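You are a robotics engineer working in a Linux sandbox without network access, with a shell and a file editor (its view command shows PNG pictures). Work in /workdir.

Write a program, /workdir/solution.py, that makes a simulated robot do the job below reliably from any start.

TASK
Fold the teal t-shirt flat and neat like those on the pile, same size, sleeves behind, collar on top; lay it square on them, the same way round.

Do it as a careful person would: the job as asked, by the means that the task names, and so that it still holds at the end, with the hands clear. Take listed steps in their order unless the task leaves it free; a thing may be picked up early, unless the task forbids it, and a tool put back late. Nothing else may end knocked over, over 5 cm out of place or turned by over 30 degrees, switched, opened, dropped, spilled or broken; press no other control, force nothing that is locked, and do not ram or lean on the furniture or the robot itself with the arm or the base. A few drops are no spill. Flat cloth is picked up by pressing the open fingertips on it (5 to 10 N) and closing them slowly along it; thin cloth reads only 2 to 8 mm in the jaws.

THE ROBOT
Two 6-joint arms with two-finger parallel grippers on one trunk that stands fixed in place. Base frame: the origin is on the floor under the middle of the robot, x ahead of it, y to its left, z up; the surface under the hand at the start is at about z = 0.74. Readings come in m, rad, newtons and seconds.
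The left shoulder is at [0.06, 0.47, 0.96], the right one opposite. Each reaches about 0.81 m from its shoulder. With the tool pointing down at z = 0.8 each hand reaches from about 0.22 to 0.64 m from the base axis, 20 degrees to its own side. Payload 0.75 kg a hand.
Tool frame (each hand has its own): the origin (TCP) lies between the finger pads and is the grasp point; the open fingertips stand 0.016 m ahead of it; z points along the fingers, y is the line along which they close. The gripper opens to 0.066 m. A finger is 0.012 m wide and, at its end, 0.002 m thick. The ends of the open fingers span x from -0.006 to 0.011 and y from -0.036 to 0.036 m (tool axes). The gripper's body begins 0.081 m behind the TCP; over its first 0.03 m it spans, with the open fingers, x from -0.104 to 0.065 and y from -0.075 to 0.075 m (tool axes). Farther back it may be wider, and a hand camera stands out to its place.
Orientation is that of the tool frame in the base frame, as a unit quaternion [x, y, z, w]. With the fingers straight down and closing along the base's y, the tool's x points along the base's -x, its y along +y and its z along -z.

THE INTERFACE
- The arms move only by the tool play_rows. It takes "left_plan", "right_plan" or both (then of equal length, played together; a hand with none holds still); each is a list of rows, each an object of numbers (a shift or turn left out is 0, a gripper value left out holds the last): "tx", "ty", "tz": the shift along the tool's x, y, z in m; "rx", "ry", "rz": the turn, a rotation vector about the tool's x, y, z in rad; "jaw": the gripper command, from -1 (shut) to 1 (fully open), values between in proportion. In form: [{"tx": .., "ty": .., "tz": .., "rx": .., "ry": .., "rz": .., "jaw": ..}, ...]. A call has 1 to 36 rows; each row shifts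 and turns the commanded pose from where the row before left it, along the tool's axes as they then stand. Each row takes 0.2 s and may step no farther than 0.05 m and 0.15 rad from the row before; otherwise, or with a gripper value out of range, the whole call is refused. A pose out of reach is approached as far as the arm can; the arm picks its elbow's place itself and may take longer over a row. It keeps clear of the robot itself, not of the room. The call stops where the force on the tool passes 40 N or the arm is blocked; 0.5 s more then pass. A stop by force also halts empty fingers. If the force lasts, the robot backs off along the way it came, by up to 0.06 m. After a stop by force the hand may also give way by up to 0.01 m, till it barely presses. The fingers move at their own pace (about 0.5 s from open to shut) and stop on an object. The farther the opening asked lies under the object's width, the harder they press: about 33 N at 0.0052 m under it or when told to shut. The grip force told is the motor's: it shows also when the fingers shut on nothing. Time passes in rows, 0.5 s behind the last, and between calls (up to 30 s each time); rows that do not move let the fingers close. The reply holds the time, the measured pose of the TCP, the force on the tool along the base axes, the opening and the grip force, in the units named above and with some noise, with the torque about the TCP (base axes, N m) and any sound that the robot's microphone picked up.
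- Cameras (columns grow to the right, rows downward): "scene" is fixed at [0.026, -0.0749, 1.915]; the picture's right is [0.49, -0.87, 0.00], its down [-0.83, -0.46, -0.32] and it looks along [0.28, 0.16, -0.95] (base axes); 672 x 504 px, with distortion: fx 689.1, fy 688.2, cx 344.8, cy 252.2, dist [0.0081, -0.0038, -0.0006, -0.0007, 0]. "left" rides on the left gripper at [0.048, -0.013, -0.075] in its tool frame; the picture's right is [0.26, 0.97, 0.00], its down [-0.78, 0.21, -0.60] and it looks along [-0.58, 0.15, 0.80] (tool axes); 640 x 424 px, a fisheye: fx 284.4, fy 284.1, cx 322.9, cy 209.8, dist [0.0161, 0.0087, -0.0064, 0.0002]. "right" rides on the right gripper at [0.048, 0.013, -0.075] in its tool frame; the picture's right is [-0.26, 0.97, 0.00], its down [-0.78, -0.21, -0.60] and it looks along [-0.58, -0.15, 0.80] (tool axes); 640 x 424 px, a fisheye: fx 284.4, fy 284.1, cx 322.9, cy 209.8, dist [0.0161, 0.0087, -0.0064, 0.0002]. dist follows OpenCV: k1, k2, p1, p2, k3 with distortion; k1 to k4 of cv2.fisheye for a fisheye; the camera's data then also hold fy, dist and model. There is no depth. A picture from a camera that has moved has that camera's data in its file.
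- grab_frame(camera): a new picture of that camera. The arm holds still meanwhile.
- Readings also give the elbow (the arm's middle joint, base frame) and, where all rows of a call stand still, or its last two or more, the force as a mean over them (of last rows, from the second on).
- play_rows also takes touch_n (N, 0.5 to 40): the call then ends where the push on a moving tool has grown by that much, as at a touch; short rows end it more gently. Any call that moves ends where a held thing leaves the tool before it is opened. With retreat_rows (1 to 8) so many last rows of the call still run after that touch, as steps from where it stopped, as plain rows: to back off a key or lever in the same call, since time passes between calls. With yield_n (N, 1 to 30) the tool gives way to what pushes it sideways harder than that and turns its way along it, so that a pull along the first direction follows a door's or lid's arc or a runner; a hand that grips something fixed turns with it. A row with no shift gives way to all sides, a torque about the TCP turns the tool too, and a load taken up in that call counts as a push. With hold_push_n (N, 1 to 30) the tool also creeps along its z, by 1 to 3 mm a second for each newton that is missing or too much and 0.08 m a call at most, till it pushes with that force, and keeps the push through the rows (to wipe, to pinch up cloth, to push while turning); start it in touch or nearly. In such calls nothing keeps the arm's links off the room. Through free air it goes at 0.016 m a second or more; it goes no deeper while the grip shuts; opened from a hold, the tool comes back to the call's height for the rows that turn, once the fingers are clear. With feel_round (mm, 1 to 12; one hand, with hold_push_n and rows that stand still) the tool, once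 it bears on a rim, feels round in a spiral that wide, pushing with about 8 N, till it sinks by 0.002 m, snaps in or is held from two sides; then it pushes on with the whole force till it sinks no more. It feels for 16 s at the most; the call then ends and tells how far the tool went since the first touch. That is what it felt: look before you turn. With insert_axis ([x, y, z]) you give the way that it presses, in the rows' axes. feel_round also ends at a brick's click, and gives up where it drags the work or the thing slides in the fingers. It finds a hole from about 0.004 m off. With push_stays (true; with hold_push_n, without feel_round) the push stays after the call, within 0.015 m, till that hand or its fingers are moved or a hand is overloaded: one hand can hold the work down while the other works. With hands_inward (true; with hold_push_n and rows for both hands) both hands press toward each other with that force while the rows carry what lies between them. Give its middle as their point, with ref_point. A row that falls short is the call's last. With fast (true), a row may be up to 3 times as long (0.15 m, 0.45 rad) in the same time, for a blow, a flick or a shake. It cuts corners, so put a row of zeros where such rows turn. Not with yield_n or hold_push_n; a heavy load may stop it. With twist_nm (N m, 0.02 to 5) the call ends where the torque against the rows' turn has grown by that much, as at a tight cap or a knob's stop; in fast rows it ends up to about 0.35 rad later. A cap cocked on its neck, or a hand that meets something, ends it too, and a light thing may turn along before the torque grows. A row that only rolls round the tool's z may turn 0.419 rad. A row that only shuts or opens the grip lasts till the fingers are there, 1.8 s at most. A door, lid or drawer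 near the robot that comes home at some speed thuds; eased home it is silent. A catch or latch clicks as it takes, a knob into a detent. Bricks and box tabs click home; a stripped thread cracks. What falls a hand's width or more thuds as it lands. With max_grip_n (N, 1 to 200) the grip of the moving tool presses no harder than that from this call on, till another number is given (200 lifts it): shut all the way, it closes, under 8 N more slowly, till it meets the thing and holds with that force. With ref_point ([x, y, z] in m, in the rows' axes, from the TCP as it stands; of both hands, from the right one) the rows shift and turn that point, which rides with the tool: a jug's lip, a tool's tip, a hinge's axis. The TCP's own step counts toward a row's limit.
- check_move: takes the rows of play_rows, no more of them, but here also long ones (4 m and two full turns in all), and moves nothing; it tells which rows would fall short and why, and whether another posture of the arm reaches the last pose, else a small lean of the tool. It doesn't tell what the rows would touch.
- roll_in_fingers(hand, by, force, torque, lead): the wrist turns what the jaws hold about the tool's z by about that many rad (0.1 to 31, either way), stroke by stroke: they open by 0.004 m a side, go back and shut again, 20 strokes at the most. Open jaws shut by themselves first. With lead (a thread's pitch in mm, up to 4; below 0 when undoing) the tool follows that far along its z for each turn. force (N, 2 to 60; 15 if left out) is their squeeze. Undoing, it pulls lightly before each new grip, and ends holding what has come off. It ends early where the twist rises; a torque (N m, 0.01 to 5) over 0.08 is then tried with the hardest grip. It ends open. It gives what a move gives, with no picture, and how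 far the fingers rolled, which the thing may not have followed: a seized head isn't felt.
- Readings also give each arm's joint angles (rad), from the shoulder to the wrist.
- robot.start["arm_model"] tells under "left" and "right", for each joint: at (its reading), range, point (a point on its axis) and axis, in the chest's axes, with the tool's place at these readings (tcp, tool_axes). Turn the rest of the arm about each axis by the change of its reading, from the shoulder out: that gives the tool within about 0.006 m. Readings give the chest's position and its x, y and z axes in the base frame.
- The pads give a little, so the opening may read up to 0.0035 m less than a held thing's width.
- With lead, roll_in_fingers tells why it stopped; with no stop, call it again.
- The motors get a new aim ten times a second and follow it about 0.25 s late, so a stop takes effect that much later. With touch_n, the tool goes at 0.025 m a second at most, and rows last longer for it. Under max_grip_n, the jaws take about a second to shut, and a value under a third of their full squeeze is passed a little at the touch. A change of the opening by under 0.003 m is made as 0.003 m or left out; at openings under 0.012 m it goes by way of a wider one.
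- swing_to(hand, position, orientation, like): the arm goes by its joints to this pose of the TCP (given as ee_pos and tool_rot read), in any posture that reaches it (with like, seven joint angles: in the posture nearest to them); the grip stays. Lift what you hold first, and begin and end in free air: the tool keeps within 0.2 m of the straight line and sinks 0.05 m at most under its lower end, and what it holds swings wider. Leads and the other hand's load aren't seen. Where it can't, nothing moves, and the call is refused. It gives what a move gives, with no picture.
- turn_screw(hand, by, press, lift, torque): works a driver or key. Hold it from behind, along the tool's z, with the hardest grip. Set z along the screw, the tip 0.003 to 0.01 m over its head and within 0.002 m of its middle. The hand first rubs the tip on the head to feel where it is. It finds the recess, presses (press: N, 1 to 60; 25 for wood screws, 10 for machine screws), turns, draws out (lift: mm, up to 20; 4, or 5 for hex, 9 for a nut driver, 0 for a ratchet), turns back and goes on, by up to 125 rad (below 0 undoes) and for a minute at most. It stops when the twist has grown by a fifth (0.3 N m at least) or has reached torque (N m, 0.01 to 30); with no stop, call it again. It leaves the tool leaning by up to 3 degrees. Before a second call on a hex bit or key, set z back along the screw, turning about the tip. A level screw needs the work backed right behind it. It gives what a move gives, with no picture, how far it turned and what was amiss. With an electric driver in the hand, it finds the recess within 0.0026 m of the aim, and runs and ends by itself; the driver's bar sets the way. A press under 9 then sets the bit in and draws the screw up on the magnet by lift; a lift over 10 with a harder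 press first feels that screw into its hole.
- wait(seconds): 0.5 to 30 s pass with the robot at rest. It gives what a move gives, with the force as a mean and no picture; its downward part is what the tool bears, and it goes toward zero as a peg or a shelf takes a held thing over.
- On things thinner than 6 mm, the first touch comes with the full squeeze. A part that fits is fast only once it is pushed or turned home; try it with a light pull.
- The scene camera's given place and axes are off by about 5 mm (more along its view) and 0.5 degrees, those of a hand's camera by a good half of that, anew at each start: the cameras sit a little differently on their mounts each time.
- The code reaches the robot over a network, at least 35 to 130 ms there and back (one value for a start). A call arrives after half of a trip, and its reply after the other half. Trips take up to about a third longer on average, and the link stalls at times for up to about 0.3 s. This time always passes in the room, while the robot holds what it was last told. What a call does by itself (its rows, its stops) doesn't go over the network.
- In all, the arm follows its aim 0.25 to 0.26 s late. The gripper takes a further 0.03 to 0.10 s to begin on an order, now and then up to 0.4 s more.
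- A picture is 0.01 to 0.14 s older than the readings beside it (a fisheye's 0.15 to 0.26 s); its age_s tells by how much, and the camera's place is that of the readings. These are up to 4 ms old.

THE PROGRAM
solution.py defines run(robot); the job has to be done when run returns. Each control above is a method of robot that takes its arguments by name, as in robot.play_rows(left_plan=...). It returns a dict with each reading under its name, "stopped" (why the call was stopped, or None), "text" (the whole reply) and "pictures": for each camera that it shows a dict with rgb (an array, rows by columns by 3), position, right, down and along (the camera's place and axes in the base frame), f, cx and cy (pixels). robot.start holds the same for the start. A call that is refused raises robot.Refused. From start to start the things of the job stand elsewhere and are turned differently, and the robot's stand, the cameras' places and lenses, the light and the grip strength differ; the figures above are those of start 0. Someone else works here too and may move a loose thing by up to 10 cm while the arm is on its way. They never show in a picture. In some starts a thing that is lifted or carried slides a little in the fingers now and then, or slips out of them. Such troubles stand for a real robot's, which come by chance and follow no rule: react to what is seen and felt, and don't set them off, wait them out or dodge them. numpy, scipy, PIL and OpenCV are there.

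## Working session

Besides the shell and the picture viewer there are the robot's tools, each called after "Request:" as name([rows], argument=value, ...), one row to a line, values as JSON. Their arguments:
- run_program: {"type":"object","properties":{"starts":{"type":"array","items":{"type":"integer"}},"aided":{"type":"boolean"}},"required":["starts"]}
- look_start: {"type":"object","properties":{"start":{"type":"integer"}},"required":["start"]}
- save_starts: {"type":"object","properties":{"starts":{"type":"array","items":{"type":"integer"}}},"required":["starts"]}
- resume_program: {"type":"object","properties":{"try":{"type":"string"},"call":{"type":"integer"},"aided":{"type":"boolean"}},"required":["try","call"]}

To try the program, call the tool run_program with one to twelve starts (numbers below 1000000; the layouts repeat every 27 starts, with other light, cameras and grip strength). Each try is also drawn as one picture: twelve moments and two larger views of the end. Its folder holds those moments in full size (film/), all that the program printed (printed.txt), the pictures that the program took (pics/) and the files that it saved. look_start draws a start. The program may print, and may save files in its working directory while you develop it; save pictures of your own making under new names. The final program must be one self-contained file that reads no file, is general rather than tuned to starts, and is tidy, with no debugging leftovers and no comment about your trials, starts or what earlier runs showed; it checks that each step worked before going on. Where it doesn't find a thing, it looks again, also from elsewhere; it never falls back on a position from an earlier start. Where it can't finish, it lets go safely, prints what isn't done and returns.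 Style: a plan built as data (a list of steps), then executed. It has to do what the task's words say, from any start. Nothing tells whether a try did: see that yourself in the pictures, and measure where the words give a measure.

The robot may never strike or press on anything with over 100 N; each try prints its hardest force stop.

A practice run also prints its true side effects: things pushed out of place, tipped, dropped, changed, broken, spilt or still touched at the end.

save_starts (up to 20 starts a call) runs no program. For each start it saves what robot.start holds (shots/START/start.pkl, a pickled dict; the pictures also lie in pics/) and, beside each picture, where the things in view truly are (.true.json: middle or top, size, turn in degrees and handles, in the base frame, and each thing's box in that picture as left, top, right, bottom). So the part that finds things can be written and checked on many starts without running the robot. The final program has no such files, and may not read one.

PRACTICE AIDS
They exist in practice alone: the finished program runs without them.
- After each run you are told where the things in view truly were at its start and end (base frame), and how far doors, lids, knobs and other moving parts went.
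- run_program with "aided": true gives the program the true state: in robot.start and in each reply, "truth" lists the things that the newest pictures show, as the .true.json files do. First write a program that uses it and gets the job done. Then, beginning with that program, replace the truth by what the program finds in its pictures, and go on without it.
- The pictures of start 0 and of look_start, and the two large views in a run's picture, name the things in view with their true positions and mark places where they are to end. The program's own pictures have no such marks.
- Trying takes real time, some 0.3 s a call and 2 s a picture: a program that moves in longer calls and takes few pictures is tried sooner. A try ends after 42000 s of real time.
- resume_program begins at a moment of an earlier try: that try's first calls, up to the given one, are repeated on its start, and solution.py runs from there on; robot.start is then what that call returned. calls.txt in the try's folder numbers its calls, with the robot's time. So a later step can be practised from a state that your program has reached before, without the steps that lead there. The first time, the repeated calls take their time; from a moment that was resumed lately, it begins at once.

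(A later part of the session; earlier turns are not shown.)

```bash
cd /workdir/dev; cat job.py
```

```text
# ---------------------------------------------------------------- the job

HALF_WIDTH = 0.083      # from the shirt's middle line to the fold of a side
HEM_X = 0.305           # the hem lies here while the sides are folded
CUFF_GRIP, CORNER_GRIP = (0.2605, 0.195), (0.021, 0.1135)
# Looks at the open shirt that calibrate the arms: place on the shirt, height, heading, tilt.
SURVEY = ([((0.12, 0.06), 0.24, 0, 0), ((0.24, 0.08), 0.22, -80, 0)],
          [((0.26, 0.16), 0.10, 0, 0), ((0.33, 0.05), 0.10, -35, 30), ((0.27, 0.15), 0.12, -130, 0),
           ((0.06, 0.10), 0.12, -90, 0), ((0.02, -0.09), 0.09, -60, 25), ((0.2, 0.15), 0.14, 40, 0)])


class Job:
    """What is known of the shirt and the pile, and the steps that work on them."""

    def __init__(self, robot):
        self.rig = Rig(robot)
        self.shirt = None       # its numbers, as shirt_shape takes them
        self.pile = None        # frame of the pile's top shirt
        self.carrier = None     # the hand on the pile's side
        self.views = []         # the pictures in which the shirt was last measured

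    @property
    def frame(self):
        return Frame(*self.shirt[:3])

    # ---- seeing

    def off_pile(self, points):
        return outside_by(self.pile.to_base(FOLDED), points)[0]

    def shirt_edges(self, views, height=CLOTH):
        """Points on the table where these pictures show an edge of cloth that is not the pile's."""
        found = []
        for view in views:
            rays = view.rays(cloth_edges(view))
            points, high = (meet_level(view.position, view.axes, rays, z)[0] for z in (height, PILE_EDGE))
            found.append(points[(np.minimum(self.off_pile(points), self.off_pile(high)) > 0.015)
                                & (np.linalg.norm(points - self.frame.to_base((0.18, 0)), axis=1) < 0.42)])
        return np.vstack(found)

    def measure(self, expected):
        """Look at the shirt from both sides and from above, and fit the shape it is expected to have."""
        tag('look')  # DEV
        self.shirt = np.array(expected, float)
        frame, middle = self.frame, max(0.2, (expected[BEGIN] + 0.35) / 2)
        self.views = [self.rig.view_from(h, frame.to_base((middle, SIDE[h] * 0.07)), 0.22,
                                         frame.heading - SIDE[h] * 80 * DEG) for h in HANDS]
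        self.rig.park()
        self.views.append(self.rig.look("scene"))
        points = self.shirt_edges(self.views, CLOTH + 0.008 * (expected[BEGIN] > 0))
        shifts = [(0, 0), (0.07, 0), (-0.07, 0), (0, 0.07), (0, -0.07)]
        self.shirt, met = fit_shirt([expected + np.r_[s, np.zeros(6)] for s in shifts], points)
        say('found', show(self.frame), (self.shirt[3:] * 1000).round(0), met.sum(), len(points))  # DEV
        if met.sum() < 50:
            raise Trouble("the shirt does not have the shape it should have")

    def find_pile(self, near):
        for heading in (70, -70, 0):
            self.pile_views = [self.rig.view_from(self.carrier, near, 0.22, a * DEG) for a in (0, heading)]
            pile = fit_folded(self.pile_views, near, TABLE + PILE_HEIGHT)
            if pile is not None:
                self.pile = pile
                say('pile', show(pile))  # DEV
                return
        raise Trouble("the pile was not found")

    def survey(self):
        rig = self.rig
        tag('survey')  # DEV
        rig.park()
        guesses = [np.r_[x, y, a, UNFOLDED] for x in (0.22, 0.32) for y in (-0.12, 0, 0.12) for a in (-0.2, 0.2)]
        views = [rig.look("scene")]
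        shirt, met = fit_shirt(guesses, edge_points(views))
        if met.sum() < 60:
            views += [rig.view_from(h, (0.42, SIDE[h] * 0.1), 0.24, 0.0) for h in HANDS]
            shirt, met = fit_shirt(guesses, edge_points(views))
        if met.sum() < 60:
            raise Trouble("the open shirt was not found")
        frame = Frame(*shirt[:3])
        for stage in SURVEY:
            for hand in HANDS:
                views += [rig.view_from(hand, frame.to_base((u, SIDE[hand] * v)), height,
                                        SIDE[hand] * heading * DEG, tilt * DEG)
                          for (u, v), height, heading, tilt in stage]
            rig.park()
            frame, miss = calibrate(rig, views, frame)
        self.shirt, around = np.r_[frame.numbers(), UNFOLDED], [rig.look(c) for c in ("scene", *HANDS)]
        moved = fit_shirt([self.shirt], edge_points(around[:1]))[0] - self.shirt
        say('calibrated', show(frame), miss, moved[:3])  # DEV
        if miss > 0.0015 or np.linalg.norm(moved[:2]) > 0.005:
            raise Trouble("the pictures of the shirt do not agree")
        self.views, near = views, other_cloth(around, self.shirt)
        if near is None:
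            around += [rig.view_from(h, (0.55, SIDE[h] * 0.45), 0.24, 0.0) for h in HANDS]
            near = other_cloth(around, self.shirt)
        if near is None:
            raise Trouble("the pile was not found")
        self.carrier = "left" if near[1] > 0 else "right"
        tag('pile')  # DEV
        self.find_pile(near)
        rig.park()

    # ---- touching

    def go(self, goals, speed=0.15):
        if not self.rig.move(goals, speed):
            raise Trouble("a move was cut short")

    def hover(self, goals):
        """Bring the hands over their goals and see that the shirt still lies where it was measured."""
        tag('over')  # DEV
        self.go({h: changed(drawn_back(p, 0.085), opening=FULL_OPENING) for h, p in goals.items()})
        close = [self.rig.look(h) for h in goals]
        points = self.shirt_edges(close, CLOTH + 0.008 * (self.shirt[BEGIN] > 0))
        near = np.min([np.linalg.norm(points - p[XY], axis=1) for p in goals.values()], 0) < 0.15
        off = np.abs(outside_by(shirt_shape(self.shirt), points[near])[0])
        say('hover', near.sum(), np.percentile(off, [50, 75, 90]) if near.sum() else '')  # DEV
        if near.sum() < 20 or np.median(off) > 0.008:
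            raise Trouble("the shirt is not where it was")
        return points

    def press(self, goals, force):
        rig = self.rig
        self.go({h: drawn_back(p, 0.018 + 3 * p[Z]) for h, p in goals.items()})
        tag('down')  # DEV
        self.go({h: [p, changed(p, push=force)] for h, p in goals.items()}, 0.03)
        self.go({h: changed(rig.at[h], height=min(rig.at[h][Z], rig.measured(h)[Z])) for h in goals}, 0.03)

    def pinch(self, grips, force=6.0, thickness=0.002, tilt=0.0, roll=3 * DEG):
        """Take edges of the shirt: one fingertip presses on it and the other slides in from the table.
        Each grip is: the place on the shirt, the way out over the edge, the hand's heading, its opening."""
        rig, frame = self.rig, self.frame

        def hand_pose(hand, inner):
            _, out, heading, opening = grips[hand]
            out, heading = unit(frame.heading + out), frame.heading + heading
            p = pose(inner + out * opening / 2, thickness, heading, unit(heading) * tilt - out * roll, opening)
            return rig.leaned(hand, p, heading, 0.015)

        inner = {h: frame.to_base(grip[0]) for h, grip in grips.items()}
        points = self.hover({h: hand_pose(h, inner[h]) for h in grips})
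        for hand, spot in inner.items():
            outline = shirt_shape(self.shirt) - spot
            shift = fit_shape(lambda n: Frame(*(spot + n[:2]), n[2]).to_base(outline), np.zeros(3),
                              (0.003, 0.003, 0.03), points[np.linalg.norm(points - spot, axis=1) < 0.06], 0.015)[0]
            inner[hand] = spot + shift[:2]
            say('aim', hand, (frame.axes @ shift[:2] * 1000).round(1))  # DEV
        self.press({h: hand_pose(h, inner[h]) for h in grips}, force)
        peek(self, 'down', grips)  # DEV
        tag('close')  # DEV
        paths = {}
        for hand, (_, out, _, opening) in grips.items():
            wide = rig.at[hand]
            shut = changed(wide, xy=inner[hand] + unit(frame.heading + out) * 0.002, opening=0,
                           height=wide[Z] - np.sin(roll) * opening / 2)
            paths[hand] = [wide + (shut - wide) * f for f in np.linspace(0, 1 - 0.013 / opening, 5)[1:]] + [shut] * 3
        rig.play(paths)
        peek(self, 'close', grips)  # DEV
        self.check_grips(grips)
        return inner

    def check_grips(self, hands):
        for hand in hands:
            if self.rig.width(hand) < 0.0006:
                raise Trouble(f"the {hand} hand has no cloth")

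    def release(self, ways, opening):
        """Open the hands and stroke the edges that they held down flat, each by its own shift."""
        rig, paths = self.rig, {}
        tag('open')  # DEV
        for hand, way in ways.items():
            held = rig.at[hand]
            opened = changed(held, xy=held[XY] + way / np.linalg.norm(way) * 0.01, opening=opening)
            stroked = changed(opened, xy=opened[XY] + way, height=held[Z] + 0.004)
            paths[hand] = [rig.leaned(hand, p, spare=0.01) for p in (opened, opened, stroked)]
        rig.move(paths, 0.05)
        self.withdraw(ways)

    def withdraw(self, hands):
        tag('up')  # DEV
        paths = {}
        for hand in hands:
            p = changed(self.rig.at[hand], push=0)
            paths[hand] = [self.rig.leaned(hand, drawn_back(changed(p, height=p[Z] + up), back), spare=0.01)
                           for back, up in ((0.03, 0.01), (0.1, 0.02))]
        self.rig.move(paths)

    def let_go(self):
        """Put down whatever the hands hold, and take them away."""
        rig = self.rig
        low = [h for h in HANDS if rig.at[h][OPENING] < 0.01 or rig.at[h][Z] < 0.08]
        if low:
            rig.move({h: changed(rig.at[h], push=0, height=min(rig.at[h][Z], self.floor(rig.at[h][XY], 0.02, 0.1)))
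                      for h in low}, 0.08)
            rig.move({h: changed(rig.at[h], opening=max(0.03, rig.at[h][OPENING])) for h in low})
            self.withdraw(low)
        rig.park()

    def floor(self, xy, height, margin):
        """A height for the fingertips, raised where the pile is within the margin."""
        near = np.clip(1 - (self.off_pile(xy)[0] - margin) / 0.03, 0, 1) if self.pile else 1.0
        return max(height, near * (PILE_HEIGHT + 0.018))

    # ---- the steps

    def slide(self):
        """Press on the open shirt with both hands and slide it to where its sides can be taken."""
        rig, away = self.rig, -SIDE[self.carrier]
        for _ in range(3):
            frame = self.frame
            offsets = np.arange(max(0.0, min(away * frame.origin[1], 0.09)), 0.16, 0.005)
            clear = [y for y in offsets if outside_by(Frame(HEM_X, away * y, 0).to_base(SHIRT),
                                                      self.pile.to_base(FOLDED))[0].min() > 0.025
                     and self.off_pile(Frame(HEM_X, away * y, 0).to_base(SHIRT)).min() > 0.025]
            goal = Frame(HEM_X, away * (clear or [0.16])[0], 0)
            if np.all(np.abs(goal.numbers() - frame.numbers()) < (0.014, 0.012, 4 * DEG)):
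                return

            def on_shirt(hand, share, lean=0.0):
                now = frame.toward(goal, share)
                heading = now.heading - SIDE[hand] * 35 * DEG
                return pose(now.to_base((0.2, SIDE[hand] * (0.095 + 0.003 * share))), 0.002,
                            heading, unit(heading) * lean)

            lean = {h: max(np.linalg.norm(rig.leaned(h, p, p[HEADING], 0.025)[LEAN])
                           for p in (on_shirt(h, f) for f in (0, 0.5, 1))) for h in HANDS}
            goals = {h: on_shirt(h, 0, lean[h]) for h in HANDS}
            self.hover(goals)
            self.press(goals, 6.0)
            tag('slide')  # DEV
            self.go({h: [changed(on_shirt(h, f, lean[h]), height=rig.at[h][Z], push=6.0)
                         for f in (0.25, 0.5, 0.75, 1)] for h in HANDS}, 0.07)
            self.withdraw(HANDS)
            self.measure(np.r_[goal.numbers(), UNFOLDED])
        raise Trouble("the shirt does not slide into place")

    def fold_side(self, next_to_pile):
        """Take a cuff and the hem's corner, and fold that side over the shirt's back."""
        rig = self.rig
        side = self.carrier if next_to_pile else OTHER[self.carrier]
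        sign, cuff, corner = SIDE[side], side, OTHER[side]
        spots = {cuff: np.multiply(CUFF_GRIP, (1, sign)), corner: np.multiply(CORNER_GRIP, (1, sign))}
        headings = {cuff: -sign * 2 * DEG, corner: sign * 45 * DEG}
        openings = {cuff: 0.034, corner: 0.042}
        frame, goal = self.frame, Frame(HEM_X, sign * 0.035, 0)
        self.pinch({h: (spots[h], headings[h] + sign * np.pi / 2, headings[h], openings[h]) for h in HANDS})

        def carried(hand, p):
            margin = 0.04 if hand == cuff else 0.012
            return rig.leaned(hand, changed(p, height=self.floor(p[XY], p[Z], margin)), spare=0.015)

        tag('drag')  # DEV
        self.go({h: [carried(h, changed(rig.at[h], xy=now.to_base(spots[h]), height=0.014, push=0,
                                        heading=now.heading + headings[h]))
                     for now in (frame.toward(goal, f) for f in np.linspace(0, 1, 7))] for h in HANDS}, 0.08)
        self.check_grips(HANDS)
        guess = np.r_[goal.numbers(), self.shirt[3:]]
        points = self.shirt_edges([rig.look(c) for c in ("scene", *HANDS)])
        points = points[sign * goal.to_own(points)[:, 1] < 0.04]
        dragged, met = fit_shape(lambda n: shirt_shape(np.r_[n, guess[3:]]), guess[:3], (0.01, 0.01, 0.05), points, 0.02)
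        now = Frame(*dragged)
        say('dragged', show(now), met.sum(), len(points))  # DEV

        paths = {h: [] for h in HANDS}
        for hand in HANDS:
            start, length = rig.at[hand], abs(spots[hand][1]) - HALF_WIDTH
            for share in np.arange(1, 13) / 12:
                angle = np.pi * share
                p = changed(start, height=0.8 * length * np.sin(angle) + 0.012, lean=start[LEAN] * (1 - share),
                            xy=now.to_base((spots[hand][0], sign * (HALF_WIDTH + length * np.cos(angle) + 0.005 * share))))
                if hand == corner:
                    p[HEADING] -= sign * 70 * DEG * share
                    p[LEAN] += unit(now.heading + sign * 70 * DEG) * 35 * DEG * share
                paths[hand].append(carried(hand, p) if share < 0.5 else rig.leaned(hand, p, spare=0.015))
        tag('arc')  # DEV
        self.go(paths, 0.12)
        self.check_grips(HANDS)
        self.release({cuff: -sign * now.axes[1] * 0.03, corner: -sign * now.axes[1] * 0.016}, 0.022)
        expected = np.r_[dragged, self.shirt[3:]]
        expected[WIDTHS[side]] = HALF_WIDTH
        self.measure(expected)

    def fold_in_half(self):
        """Take the hem with both hands and lay it on the shoulders."""
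        rig, inset, top = self.rig, 0.02, 0.16
        spots = {h: (inset, SIDE[h] * (self.shirt[WIDTHS[h]][0] - 0.026)) for h in HANDS}
        self.pinch({h: (spots[h], np.pi, -SIDE[h] * np.pi / 2, 0.036) for h in HANDS}, 7.0, 0.003, 33 * DEG)
        tag('lift')  # DEV
        self.go({h: [changed(rig.at[h], push=0, height=0.015),
                     changed(rig.at[h], push=0, xy=(0.29, spots[h][1]), height=top, heading=-SIDE[h] * np.pi / 2)]
                 for h in HANDS}, 0.1)
        self.check_grips(HANDS)
        points = self.shirt_edges([rig.look(c) for c in ("scene", *HANDS)])
        points = points[(points[:, 0] > 0.42) & (np.abs(points[:, 1]) < 0.14)]
        lifted, met = fit_shape(lambda n: shirt_shape(np.r_[n, self.shirt[3:]]), (0.19, 0.3 * self.shirt[1], 0),
                                (0.05, 0.03, 0.03), points)
        now = Frame(*lifted)
        say('lifted', show(now), met.sum(), len(points))  # DEV
        widening = {h: np.diff(self.shirt[WIDTHS[h]])[0] for h in HANDS}
        paths = {}
        for hand in HANDS:
            start = rig.at[hand]
            end = now.to_base((0.338 - inset, spots[hand][1] + (widening["left"] - widening["right"]) / 2))
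            paths[hand] = [rig.leaned(hand, changed(start, xy=start[XY] + (end - start[XY]) * np.sin(angle),
                                                    height=0.025 + (top - 0.025) * np.cos(angle) ** 1.3,
                                                    heading=now.heading - SIDE[hand] * np.pi / 2), spare=0.015)
                           for angle in np.linspace(0, 89.9, 9)[1:] * DEG]
        tag('lay')  # DEV
        self.go(paths, 0.12)
        self.check_grips(HANDS)
        self.release({h: now.axes[0] * 0.025 for h in HANDS}, 0.026)
        self.measure(np.r_[lifted, self.shirt[3:BEGIN], 0.18])

    def lay_on_pile(self, inset=0.025, roll=6, peel=0.05, most_lean=35, wipe=0.02, beyond=0.0, low=0.012):
        """Take the folded shirt by its fold, turn it over in the air and lay it on the pile."""
        rig, hand = self.rig, self.carrier
        tag('pile')  # DEV
        self.find_pile(self.pile.origin)
        frame, pile, fold = self.frame, self.pile, self.shirt[BEGIN]
        width = {h: np.interp(fold, (0, 0.335), self.shirt[WIDTHS[h]]) for h in HANDS}
        spot, length = (fold + inset, (width["left"] - width["right"]) / 2), 0.352 - fold
        hanging, high = length - inset, 0.225
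        turn_at = np.array([0.40, SIDE[hand] * 0.12])

        def laying(heading, lean):
            def at(u, height, share):
                p = pose(pile.to_base((u, 0)), height, heading, pile.axes[0] * lean * share, 0)
                return rig.leaned(hand, p, pile.heading)
            far, end = length / 2 + beyond - 0.008, inset - length / 2
            return [at(far, high, 0)] + [
                at(far + (end - far) * np.sin(a), PILE_HEIGHT + low + (hanging - 0.005) * np.cos(a) ** 1.2, a / (np.pi / 2))
                for a in np.linspace(0, 89.9, 9) * DEG]

        def carrying(grip, lean):
            first, last = frame.heading + grip, pile.heading - grip
            steps = [pose(frame.to_base((spot[0] + peel, spot[1])), 0.12, first, opening=0),
                     pose(turn_at, high, first, opening=0), pose(turn_at, high, last, opening=0)]
            steps[0] = rig.leaned(hand, steps[0], frame.heading, 0.015)
            return steps + laying(last, lean)

        def feasible(grip, lean):
            path = carrying(grip, lean)
            after = changed(path[-1], xy=path[-1][XY] - pile.axes[0] * (wipe + 0.015))
            return rig.can_reach(hand, [path[1], (path[1] + path[2]) / 2] + path[2:] + [after])

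        rig.move({hand: pose(turn_at, high, 0.0)})
        ways = [(g * np.pi / 2, lean * DEG) for lean in range(most_lean, -1, -7) for g in (SIDE[hand], -SIDE[hand])]
        grip, lean = next((way for way in ways if feasible(*way)), (None, None))
        say('way', grip, lean)  # DEV
        if grip is None:
            raise Trouble("the pile is out of reach")
        inner = self.pinch({hand: (spot, np.pi, grip, inset + 0.02)}, 8.0, 0.004, roll=roll * DEG)[hand]
        path = carrying(grip, lean)
        watch(self, 0)  # DEV
        tag('lift')  # DEV
        self.go({hand: [changed(rig.at[hand], push=0, height=0.02)] + path[:2]}, 0.1)
        peek(self, 'hang', HANDS)  # DEV
        self.check_grips([hand])
        tag('turn')  # DEV
        self.go({hand: path[2:4]}, 0.1)
        watch(self, 1)  # DEV
        peek(self, 'hang', HANDS)  # DEV
        self.check_grips([hand])
        tag('lay')  # DEV
        self.go({hand: path[4:8]}, 0.08)
        peek(self, 'lay', HANDS)  # DEV
        self.go({hand: path[8:]}, 0.08)
        peek(self, 'lay', HANDS)  # DEV
        self.release({hand: -pile.axes[0] * wipe}, 0.026)
        peek(self, 'laid', ['left'])  # DEV
        tag('end')  # DEV
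        views = [rig.view_from(hand, pile.origin, 0.24, pile.heading + a * DEG) for a in (0, -70, 70)]
        laid = fit_folded(views, pile.origin, TABLE + PILE_HEIGHT + 0.025)
        say('laid', laid and (pile.to_own(laid.origin), np.degrees(laid.heading - pile.heading)))  # DEV
        rig.park()
```

```bash
cd /workdir/dev; cat devlib.py; cat e11.py; cat build.py; cat vm.py; cat endv.py; cat ov.py
```

```text
import time, pickle, os, sys
np.set_printoptions(precision=3, suppress=True, linewidth=220)
T0=time.time(); TAG=['']; NP=[0]; LOGF=open('log.txt','w',buffering=1)
def say(*a): print(*a,file=LOGF)
def _note(s,hands,short):
    L=s.reading
    for h in hands:
        m=s.measured(h); d=m-s.at[h]
        say(f"{TAG[0]:8s} t={L['clock']:.0f}/{time.time()-T0:.0f} {h[0]} xy={m[:2]} h={m[2]*1000:.1f} a={np.degrees(m[3:6]).round(0)} d={(d[:3]*1000).round(1)} F={L[h+'_contact_force']} w={m[6]*1000:.1f} g={L[h+'_grip_force']:.0f}")
    extra=[l for l in L['text'].split('\n') if not l.startswith(('left_','right_','clock','chest','pictures','truth','left joints','right joints','stops so'))]
    if extra: say('     |',' | '.join(extra)[:400])
def _keep(s,view):
    NP[0]+=1; view.tag=TAG[0]; view.at={h:s.at[h].copy() for h in HANDS}
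    pickle.dump(view.__dict__,open(f'v{NP[0]:03d}_{TAG[0]}_{view.name}.pkl','wb'))
Rig.note=_note; Rig.keep=_keep
def tag(t): TAG[0]=t
def truth(rig,name=''):
    r=rig.robot.grab_frame(camera='scene')
    v=View('scene',r['pictures']['scene']); v.position,v.axes=rig.place(v); tag(name); rig.keep(v)
    for t in r.get('truth',[]):
        if t['name']=='teal t-shirt':
            say('   TRUTH',name,{k:v for k,v in t.items() if k not in('box','name','corners')})
            o=np.array(t['own_corners']); h=(o[0]+o[1])/2; d=np.array(t['neck'])-h; say('   TRUE FRAME',h[:2],np.degrees(np.arctan2(d[1],d[0])).round(1))
            return t
def which(robot):
    p=np.array(robot.start['pictures']['scene']['position'])
    return min(STARTS,key=lambda i:np.linalg.norm(p-STARTS[i]))
def snap(rig,name,**more):
    """state for resuming"""
    pickle.dump(dict(errors=rig.errors,mount=rig.mount,command=rig.command,at=rig.at,chain={h:c.__dict__ for h,c in rig.chain.items()},clock=rig.reading['clock'],**more),open(f'snap_{name}.pkl','wb'))
    say('SNAP',name,rig.reading['clock'])
def show(f): return f'({f.origin[0]:.3f},{f.origin[1]:.3f},{np.degrees(f.heading):.1f})'
def restore(robot):
    import base64
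    S=pickle.loads(base64.b64decode(SNAP)); rig=Rig.__new__(Rig); rig.robot=robot
    rig.errors,rig.mount,rig.command,rig.at=S['errors'],S['mount'],S['command'],S['at']; rig.chain={}
    for h,d in S['chain'].items(): rig.chain[h]=Chain.__new__(Chain); rig.chain[h].__dict__=d
    rig.reading=robot.wait(seconds=0.5)
    return rig,S
PEEK={'hang','lay','laid'}
def peek(job,name,cams):
    if name in PEEK:
        t=TAG[0]; tag(name)
        for c in cams: job.rig.look(c)
        tag(t)
def watch(job,k):
    rig=job.rig; t=TAG[0]; tag('watch')
    if k==0: rig.move({'left':pose((0.42,0.27),0.10,-90*DEG,unit(-90*DEG)*45*DEG)})
    else: rig.move({'left':rig.leaned('left',pose((0.36,max(-0.1,job.pile.origin[1]+0.3)),0.12,-80*DEG,unit(-70*DEG)*50*DEG))})
    tag(t)
def save(job,name):
    snap(job.rig,name,shirt=job.shirt,pile=job.pile.numbers(),carrier=job.carrier)
def load_job(robot):
    job=Job.__new__(Job); job.rig,S=restore(robot); job.shirt=S['shirt']; job.pile=Frame(*S['pile']); job.carrier=S['carrier']; job.views=[]
    return job
def execute(job,plan):
    import traceback
    for name,step,kw in plan:
        for attempt in range(3):
            say('=====',name,attempt,kw)
            try:
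                step(job,**kw); break
            except (Trouble,job.rig.robot.Refused) as e:
                say('TROUBLE',e); print('TROUBLE',name,e); job.let_go()
                if job.pile is not None:
                    try: job.measure(job.shirt)
                    except Trouble as e: say('TROUBLE',e); return
            except Exception:
                say(traceback.format_exc()); raise
        else: return
        truth(job.rig,name); save(job,name)

def run(robot):
    st=which(robot); job=Job(robot)
    kw={0:dict(),1:dict(inset=0.04),3:dict(inset=0.015),14:dict(inset=0.04,roll=12),18:dict(),26:dict(inset=0.035,peel=0.0),9:dict(inset=0.035),21:dict(peel=0.0)}[st]
    execute(job,[('survey',Job.survey,{}),('slide',Job.slide,{}),('flap1',Job.fold_side,dict(next_to_pile=True)),('flap2',Job.fold_side,dict(next_to_pile=False)),('half',Job.fold_in_half,{}),('onpile',Job.lay_on_pile,kw)])
import sys,glob,pickle,os,base64
st={}
for d in glob.glob('/workdir/shots/*'):
    st[int(os.path.basename(d))]=[round(float(x),4) for x in pickle.load(open(d+'/start.pkl','rb'))['pictures']['scene']['position']]
fs=[f for f in sys.argv[1:] if f.endswith('.py')]; sn=[f for f in sys.argv[1:] if f.endswith('.pkl')]
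open('/workdir/solution.py','w').write(''.join(open('/workdir/dev/'+f).read() for f in fs)+f'\nSTARTS={st}\n'+(f'SNAP={base64.b64encode(open(sn[0],"rb").read())}\n' if sn else ''))
"""vm.py COLS [crop=x0,x1,y0,y1] files: montage of saved views; scene views are drawn top-down"""
import sys,pickle,cv2,numpy as np,os
sys.path.insert(0,'/workdir/dev')
from core import View
cols=int(sys.argv[1]); fs=sys.argv[2:]; crop=(0.17,0.72,-0.3,0.3); z=0.745; W=1500//cols
while '=' in fs[0]:
    k,v=fs.pop(0).split('=')
    if k=='crop': crop=tuple(map(float,v.split(',')))
    if k=='z': z=float(v)
    if k=='w': W=int(v)
ims=[]
for f in fs:
    orth=f.endswith(':o'); f=f[:-2] if orth else f
    raw=f.endswith(':r'); f=f[:-2] if raw else f
    if f.endswith('.png'): im=cv2.imread(f); im=cv2.resize(im,(W,int(im.shape[0]*W/im.shape[1])),interpolation=cv2.INTER_AREA)
    else:
        v=View.__new__(View); v.__dict__=pickle.load(open(f,'rb'))
        if (v.name=='scene' or orth) and not raw:
            res=(crop[3]-crop[2])/W; X,Y=np.meshgrid(np.arange(crop[1],crop[0],-res),crop[3]-np.arange(W)*res,indexing='ij')
            m=v.pixels(np.stack([X,Y,X*0+z],-1)).astype(np.float32); im=cv2.remap(v.rgb[:,:,::-1].copy(),m[...,0],m[...,1],cv2.INTER_CUBIC)
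            for k in np.arange(-1,1,0.1):
                r=int((crop[1]-k)/res); c=int((crop[3]-k)/res)
                cv2.line(im,(0,r),(8,r),(0,0,255)); cv2.putText(im,'%.1f'%k,(9,r+4),0,0.35,(0,0,255)); cv2.line(im,(c,im.shape[0]-8),(c,im.shape[0]),(0,0,255)); cv2.putText(im,'%.1f'%k,(c-10,im.shape[0]-10),0,0.35,(0,0,255))
        else: im=cv2.resize(v.rgb[:,:,::-1],(W,int(v.rgb.shape[0]*W/v.rgb.shape[1])),interpolation=cv2.INTER_AREA)
    im=np.ascontiguousarray(im); cv2.putText(im,os.path.dirname(f).split('/')[-1][4:]+' '+os.path.basename(f)[:-4],(5,14),0,0.45,(0,0,255),1); ims.append(im)
while len(ims)%cols: ims.append(ims[0]*0)
rows=[]
for i in range(0,len(ims),cols):
    h=max(x.shape[0] for x in ims[i:i+cols]); rows.append(np.hstack([np.pad(x,((0,h-x.shape[0]),(0,0),(0,0))) for x in ims[i:i+cols]]))
cv2.imwrite('/workdir/pics/m.png',np.vstack(rows))
"""endv.py run starts: top views of the end in the pile's frame"""
exec(open('/workdir/dev/pl.py').read().replace("open('core","open('/workdir/dev/core").replace("open('rig","open('/workdir/dev/rig").split("if __name__")[0])
ims=[]
for d in sys.argv[2:]:
    l=[x for x in open(d+'/log.txt') if x.startswith('pile (')]
    if not l: continue
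    x,y,a=eval(l[-1][5:]); F=Frame(x,y,np.radians(a))
    for f in sorted(glob.glob(d+'/v*_end_right.pkl'))[-3:][:int(sys.argv[1])]:
        im=rect(lv(f),F,0.795,res=0.000667); P=((0.125-FOLDED[:,::-1])/0.000667).astype(np.int32); cv2.polylines(im,[P],True,(0,0,255),1); cv2.putText(im,d.split('/')[-1],(3,14),0,0.5,(0,0,255)); ims.append(im)
while len(ims)%4: ims.append(ims[0]*0)
cv2.imwrite('/workdir/pics/e.png',np.vstack([np.hstack(ims[i:i+4]) for i in range(0,len(ims),4)]))
"""ov.py z snap files...: ortho views with the measured outline and the edge points"""
exec(open('/workdir/dev/pl.py').read().replace("open('core","open('/workdir/dev/core").replace("open('rig","open('/workdir/dev/rig").split("if __name__")[0])
import os
TH=float(sys.argv[1]); z=0.745+TH/2; ims=[]
for f in sys.argv[3:]:
    S=pickle.load(open(os.path.dirname(f)+f'/snap_{sys.argv[2]}.pkl','rb')); n=S['shirt']; O=shirt_shape(n); F=Frame(*((O.max(0)+O.min(0))/2),0); half=max(0.14,np.ptp(O,axis=0).max()/2+0.03); res=2*half/375
    v=lv(f); im=rect(v,F,z,half,res)[:375,:375].copy(); px=lambda P:((half-F.to_own(P)[:,::-1])/res).astype(np.int32)
    cv2.polylines(im,[px(O)],True,(0,0,255),1)
    for p in px(edge_points([v],TH)): cv2.circle(im,tuple(int(x) for x in p),1,(0,255,255),-1)
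    cv2.putText(im,f[4:-4],(3,14),0,0.45,(0,0,255)); ims.append(im)
while len(ims)%4: ims.append(ims[0]*0)
cv2.imwrite('/workdir/pics/m.png',np.vstack([np.hstack(ims[i:i+4]) for i in range(0,len(ims),4)]))
```

```bash
cd /workdir; ls runs | tr '\n' ' '; ls runs/016_start0 | tr '\n' ' '; grep -v '|' runs/016_start0/log.txt | grep -E 'TRUTH|TRUE|found|=====|lifted|dragged|laid|pile|aim|hover|way' | cut -c1-400; cat dev/pl.py
```

```text
003_start1 004_start1 006_start21 007_start1 007_start17 007_start21 007_start5 008_start102 008_start156 008_start21 008_start48 009_start1 009_start16 009_start21 009_start48 010_start1 010_start10 010_start24 010_start26 011_start26 011_start7 012_start102 012_start156 012_start21 012_start48 013_start48 014_start48 015_start12 015_start14 015_start18 015_start19 015_start2 015_start22 015_start23 015_start24 015_start26 015_start3 015_start7 015_start9 016_start0 016_start1 016_start14 016_start18 016_start21 016_start26 016_start3 016_start9 017_start21 calls.txt film film.png log.txt pics printed.txt snap_flap1.pkl snap_flap2.pkl snap_half.pkl snap_onpile.pkl snap_slide.pkl snap_survey.pkl solution.py v001_survey_scene.pkl v002_survey_left.pkl v003_survey_left.pkl v004_survey_right.pkl v005_survey_right.pkl v006_survey_left.pkl v007_survey_left.pkl v008_survey_left.pkl v009_survey_left.pkl v010_survey_left.pkl v011_survey_left.pkl v012_survey_right.pkl v013_survey_right.pkl v014_survey_right.pkl v015_survey_right.pkl v016_survey_right.pkl v017_survey_right.pkl v018_survey_scene.pkl v019_survey_left.pkl v020_survey_right.pkl v021_pile_right.pkl v022_pile_right.pkl v023_survey_scene.pkl v024_over_left.pkl v025_over_right.pkl v026_look_left.pkl v027_look_right.pkl v028_look_scene.pkl v029_slide_scene.pkl v030_over_left.pkl v031_over_right.pkl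 v032_drag_scene.pkl v033_drag_left.pkl v034_drag_right.pkl v035_look_left.pkl v036_look_right.pkl v037_look_scene.pkl v038_flap1_scene.pkl v039_over_left.pkl v040_over_right.pkl v041_drag_scene.pkl v042_drag_left.pkl v043_drag_right.pkl v044_look_left.pkl v045_look_right.pkl v046_look_scene.pkl v047_flap2_scene.pkl v048_over_left.pkl v049_over_right.pkl v050_lift_scene.pkl v051_lift_left.pkl v052_lift_right.pkl v053_look_left.pkl v054_look_right.pkl v055_look_scene.pkl v056_half_scene.pkl v057_pile_right.pkl v058_pile_right.pkl v059_over_right.pkl v060_hang_left.pkl v061_hang_right.pkl v062_hang_left.pkl v063_hang_right.pkl v064_lay_left.pkl v065_lay_right.pkl v066_lay_left.pkl v067_lay_right.pkl v068_laid_left.pkl v069_end_right.pkl v070_end_right.pkl v071_end_right.pkl v072_onpile_scene.pkl ===== survey 0 {}
pile     t=85/86 r xy=[ 0.425 -0.301] h=222.9 a=[-0. -0.  1.] d=[-1.9 -0.7  2.9] F=[-5.0, -2.4, -1.2] w=66.0 g=0
pile     t=85/86 l xy=[0.318 0.439] h=200.0 a=[-30.  -0.  -1.] d=[-1.5 -1.5 -0. ] F=[0.3, 0.6, -1.7] w=66.0 g=0
pile     t=89/90 r xy=[ 0.46  -0.349] h=219.5 a=[70. -0.  1.] d=[-1.9  0.7 -0.5] F=[-5.0, -0.9, -1.5] w=66.0 g=0
pile     t=89/90 l xy=[0.32  0.438] h=200.5 a=[-30.  -0.  -1.] d=[-0.4 -1.6  0.5] F=[0.4, -0.4, -0.7] w=66.0 g=0
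pile (0.456,-0.299,15.1)
pile     t=92/93 l xy=[0.32  0.438] h=201.3 a=[-30.  -0.  -1.] d=[-0.1 -1.6  1.3] F=[1.9, 0.1, 0.1] w=66.0 g=0
pile     t=92/93 r xy=[ 0.32  -0.438] h=197.0 a=[30. -0.  1.] d=[ 0.2  1.5 -3. ] F=[4.7, 0.7, 1.5] w=66.0 g=0
   TRUTH survey {'centre': [0.407, 0.119, 0.742], 'top_z': 0.749, 'own_corners': [[0.21, 0.006, 0.742], [0.241, 0.273, 0.745], [0.518, 0.316, 0.743], [0.47, -0.099, 0.743]], 'lies_open': 1.0, 'neck': [0.566, 0.1, 0.742]}
   TRUE FRAME [0.225 0.14 ] -6.6
===== slide 0 {}
hover 231 [0.    0.001 0.001]
found (0.296,0.095,-1.1) [300. 300. 300. 300. -10.] 486 495
   TRUTH slide {'centre': [0.48, 0.092, 0.742], 'top_z': 0.75, 'own_corners': [[0.296, -0.037, 0.742], [0.305, 0.232, 0.744], [0.57, 0.298, 0.742], [0.561, -0.119, 0.742]], 'lies_open': 1.0, 'neck': [0.64, 0.088, 0.742]}
   TRUE FRAME [0.3   0.098] -1.6
===== flap1 0 {'next_to_pile': True}
hover 172 [0.001 0.005 0.006]
aim left [4.2 0.6]
aim right [-0.2  0.3]
dragged (0.305,-0.040,-0.9) 117 151
found (0.302,-0.035,-3.2) [300. 300.  68.  67. -10.] 398 428
   TRUTH flap1 {'centre': [0.485, -0.017, 0.745], 'top_z': 0.761, 'own_corners': [[0.312, -0.069, 0.761], [0.313, 0.099, 0.742], [0.584, 0.159, 0.742], [0.563, 0.0, 0.754]], 'lies_open': 0.78, 'neck': [0.643, -0.054, 0.742]}
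   TRUE FRAME [0.312 0.015] -11.8
===== flap2 0 {'next_to_pile': False}
hover 141 [0.002 0.003 0.003]
aim left [1.2 0.4]
aim right [2.8 0. ]
dragged (0.297,0.022,1.4) 54 128
found (0.295,0.004,2.6) [ 85.  78.  75.  66. -10.] 310 353
   TRUTH flap2 {'centre': [0.476, 0.016, 0.747], 'top_z': 0.768, 'own_corners': [[0.308, -0.036, 0.758], [0.31, 0.057, 0.759], [0.562, -0.026, 0.755], [0.551, 0.068, 0.752]], 'lies_open': 0.55, 'neck': [0.635, 0.022, 0.742]}
   TRUE FRAME [0.309 0.011] 2.0
===== half 0 {}
hover 137 [0.004 0.014 0.024]
aim left [3.8 0.4]
aim right [ 3.3 -0. ]
lifted (0.193,0.006,0.8) 119 153
found (0.189,0.008,0.7) [ 81.  82.  73.  72. 184.] 174 223
   TRUTH half {'centre': [0.445, 0.012, 0.753], 'top_z': 0.779, 'own_corners': [[0.534, -0.026, 0.747], [0.531, 0.058, 0.746], [0.459, -0.033, 0.754], [0.453, 0.062, 0.75]], 'lies_open': 0.27, 'neck': [0.536, 0.013, 0.742]}
   TRUE FRAME [0.532 0.016] -40.6
===== onpile 0 {}
pile     t=240/1307 r xy=[ 0.401 -0.3  ] h=220.0 a=[-0. -0.  1.] d=[-1.9 -0.7  0. ] F=[-4.9, -3.0, -1.3] w=66.0 g=0
pile     t=240/1307 l xy=[0.321 0.439] h=199.4 a=[-30.   0.  -0.] d=[ 1.1 -0.7 -0.6] F=[1.1, -0.9, -0.6] w=65.8 g=0
pile     t=244/1312 r xy=[ 0.435 -0.348] h=220.1 a=[70. -0.  1.] d=[-2.5  1.   0.1] F=[-6.1, -1.5, -1.6] w=66.0 g=0
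pile     t=244/1312 l xy=[0.321 0.439] h=199.4 a=[-30.   0.  -0.] d=[ 1.1 -0.7 -0.6] F=[1.9, 0.3, 0.6] w=65.8 g=0
pile (0.456,-0.299,15.1)
pile     t=248/1316 r xy=[ 0.4   -0.121] h=226.0 a=[0. 0. 1.] d=[ 0.4 -1.2  1. ] F=[-4.1, -4.0, -2.4] w=66.0 g=0
way -1.5707963267948966 0.4886921905584123
hover 51 [0.002 0.014 0.016]
aim right [-0.4 -0. ]
laid (array([ 0.006, -0.005]), np.float64(-6.724563504630624))
   TRUTH onpile {'centre': [0.453, -0.302, 0.798], 'top_z': 0.826, 'own_corners': [[0.501, -0.207, 0.786], [0.531, -0.366, 0.788], [0.468, -0.254, 0.8], [0.48, -0.352, 0.806]], 'lies_open': 0.28, 'neck': [0.533, -0.282, 0.783]}
   TRUE FRAME [ 0.516 -0.286] 14.8
SNAP onpile 317.1
import sys,pickle,glob,re
exec(open('core.py').read()); exec(open('rig.py').read())
np.set_printoptions(precision=3,suppress=True,linewidth=200)
def lv(f):
    v=View.__new__(View); v.__dict__=pickle.load(open(f,'rb')); return v
def pile_truth(d):
    l=[x for x in open(d+'/log.txt') if x.startswith('PILE')][0]; T=eval(l[5:]); t=max(T,key=lambda t:t['centre'][2])
    return Frame(*t['centre'][:2],np.radians(t['yaw']+90))
def rect(v,F,z,half=0.125,res=0.001):
    U,V=np.meshgrid(np.arange(half,-half,-res),np.arange(half,-half,-res),indexing='ij')
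    P=F.to_base(np.stack([U,V],-1)); m=v.pixels(np.concatenate([P,U[...,None]*0+z],-1)).astype(np.float32)
    return cv2.remap(v.rgb[:,:,::-1].copy(),m[...,0],m[...,1],cv2.INTER_CUBIC)
if __name__=='__main__':
    rows=[]
    for pair in ((2,3),(7,9),(18,22),(23,26)):
        r=[]
        for s in pair:
            d=f'../runs/015_start{s}'; F=pile_truth(d)
            for f in sorted(glob.glob(d+'/v*_pile_right.pkl')):
                im=rect(lv(f),F,0.772); cv2.rectangle(im,(125-82,125-89),(125+82,125+89),(0,0,255),1); cv2.putText(im,str(s),(3,14),0,0.5,(0,0,255)); r.append(im)
        rows.append(np.hstack(r))
    cv2.imwrite('../pics/m.png',np.vstack(rows))
```

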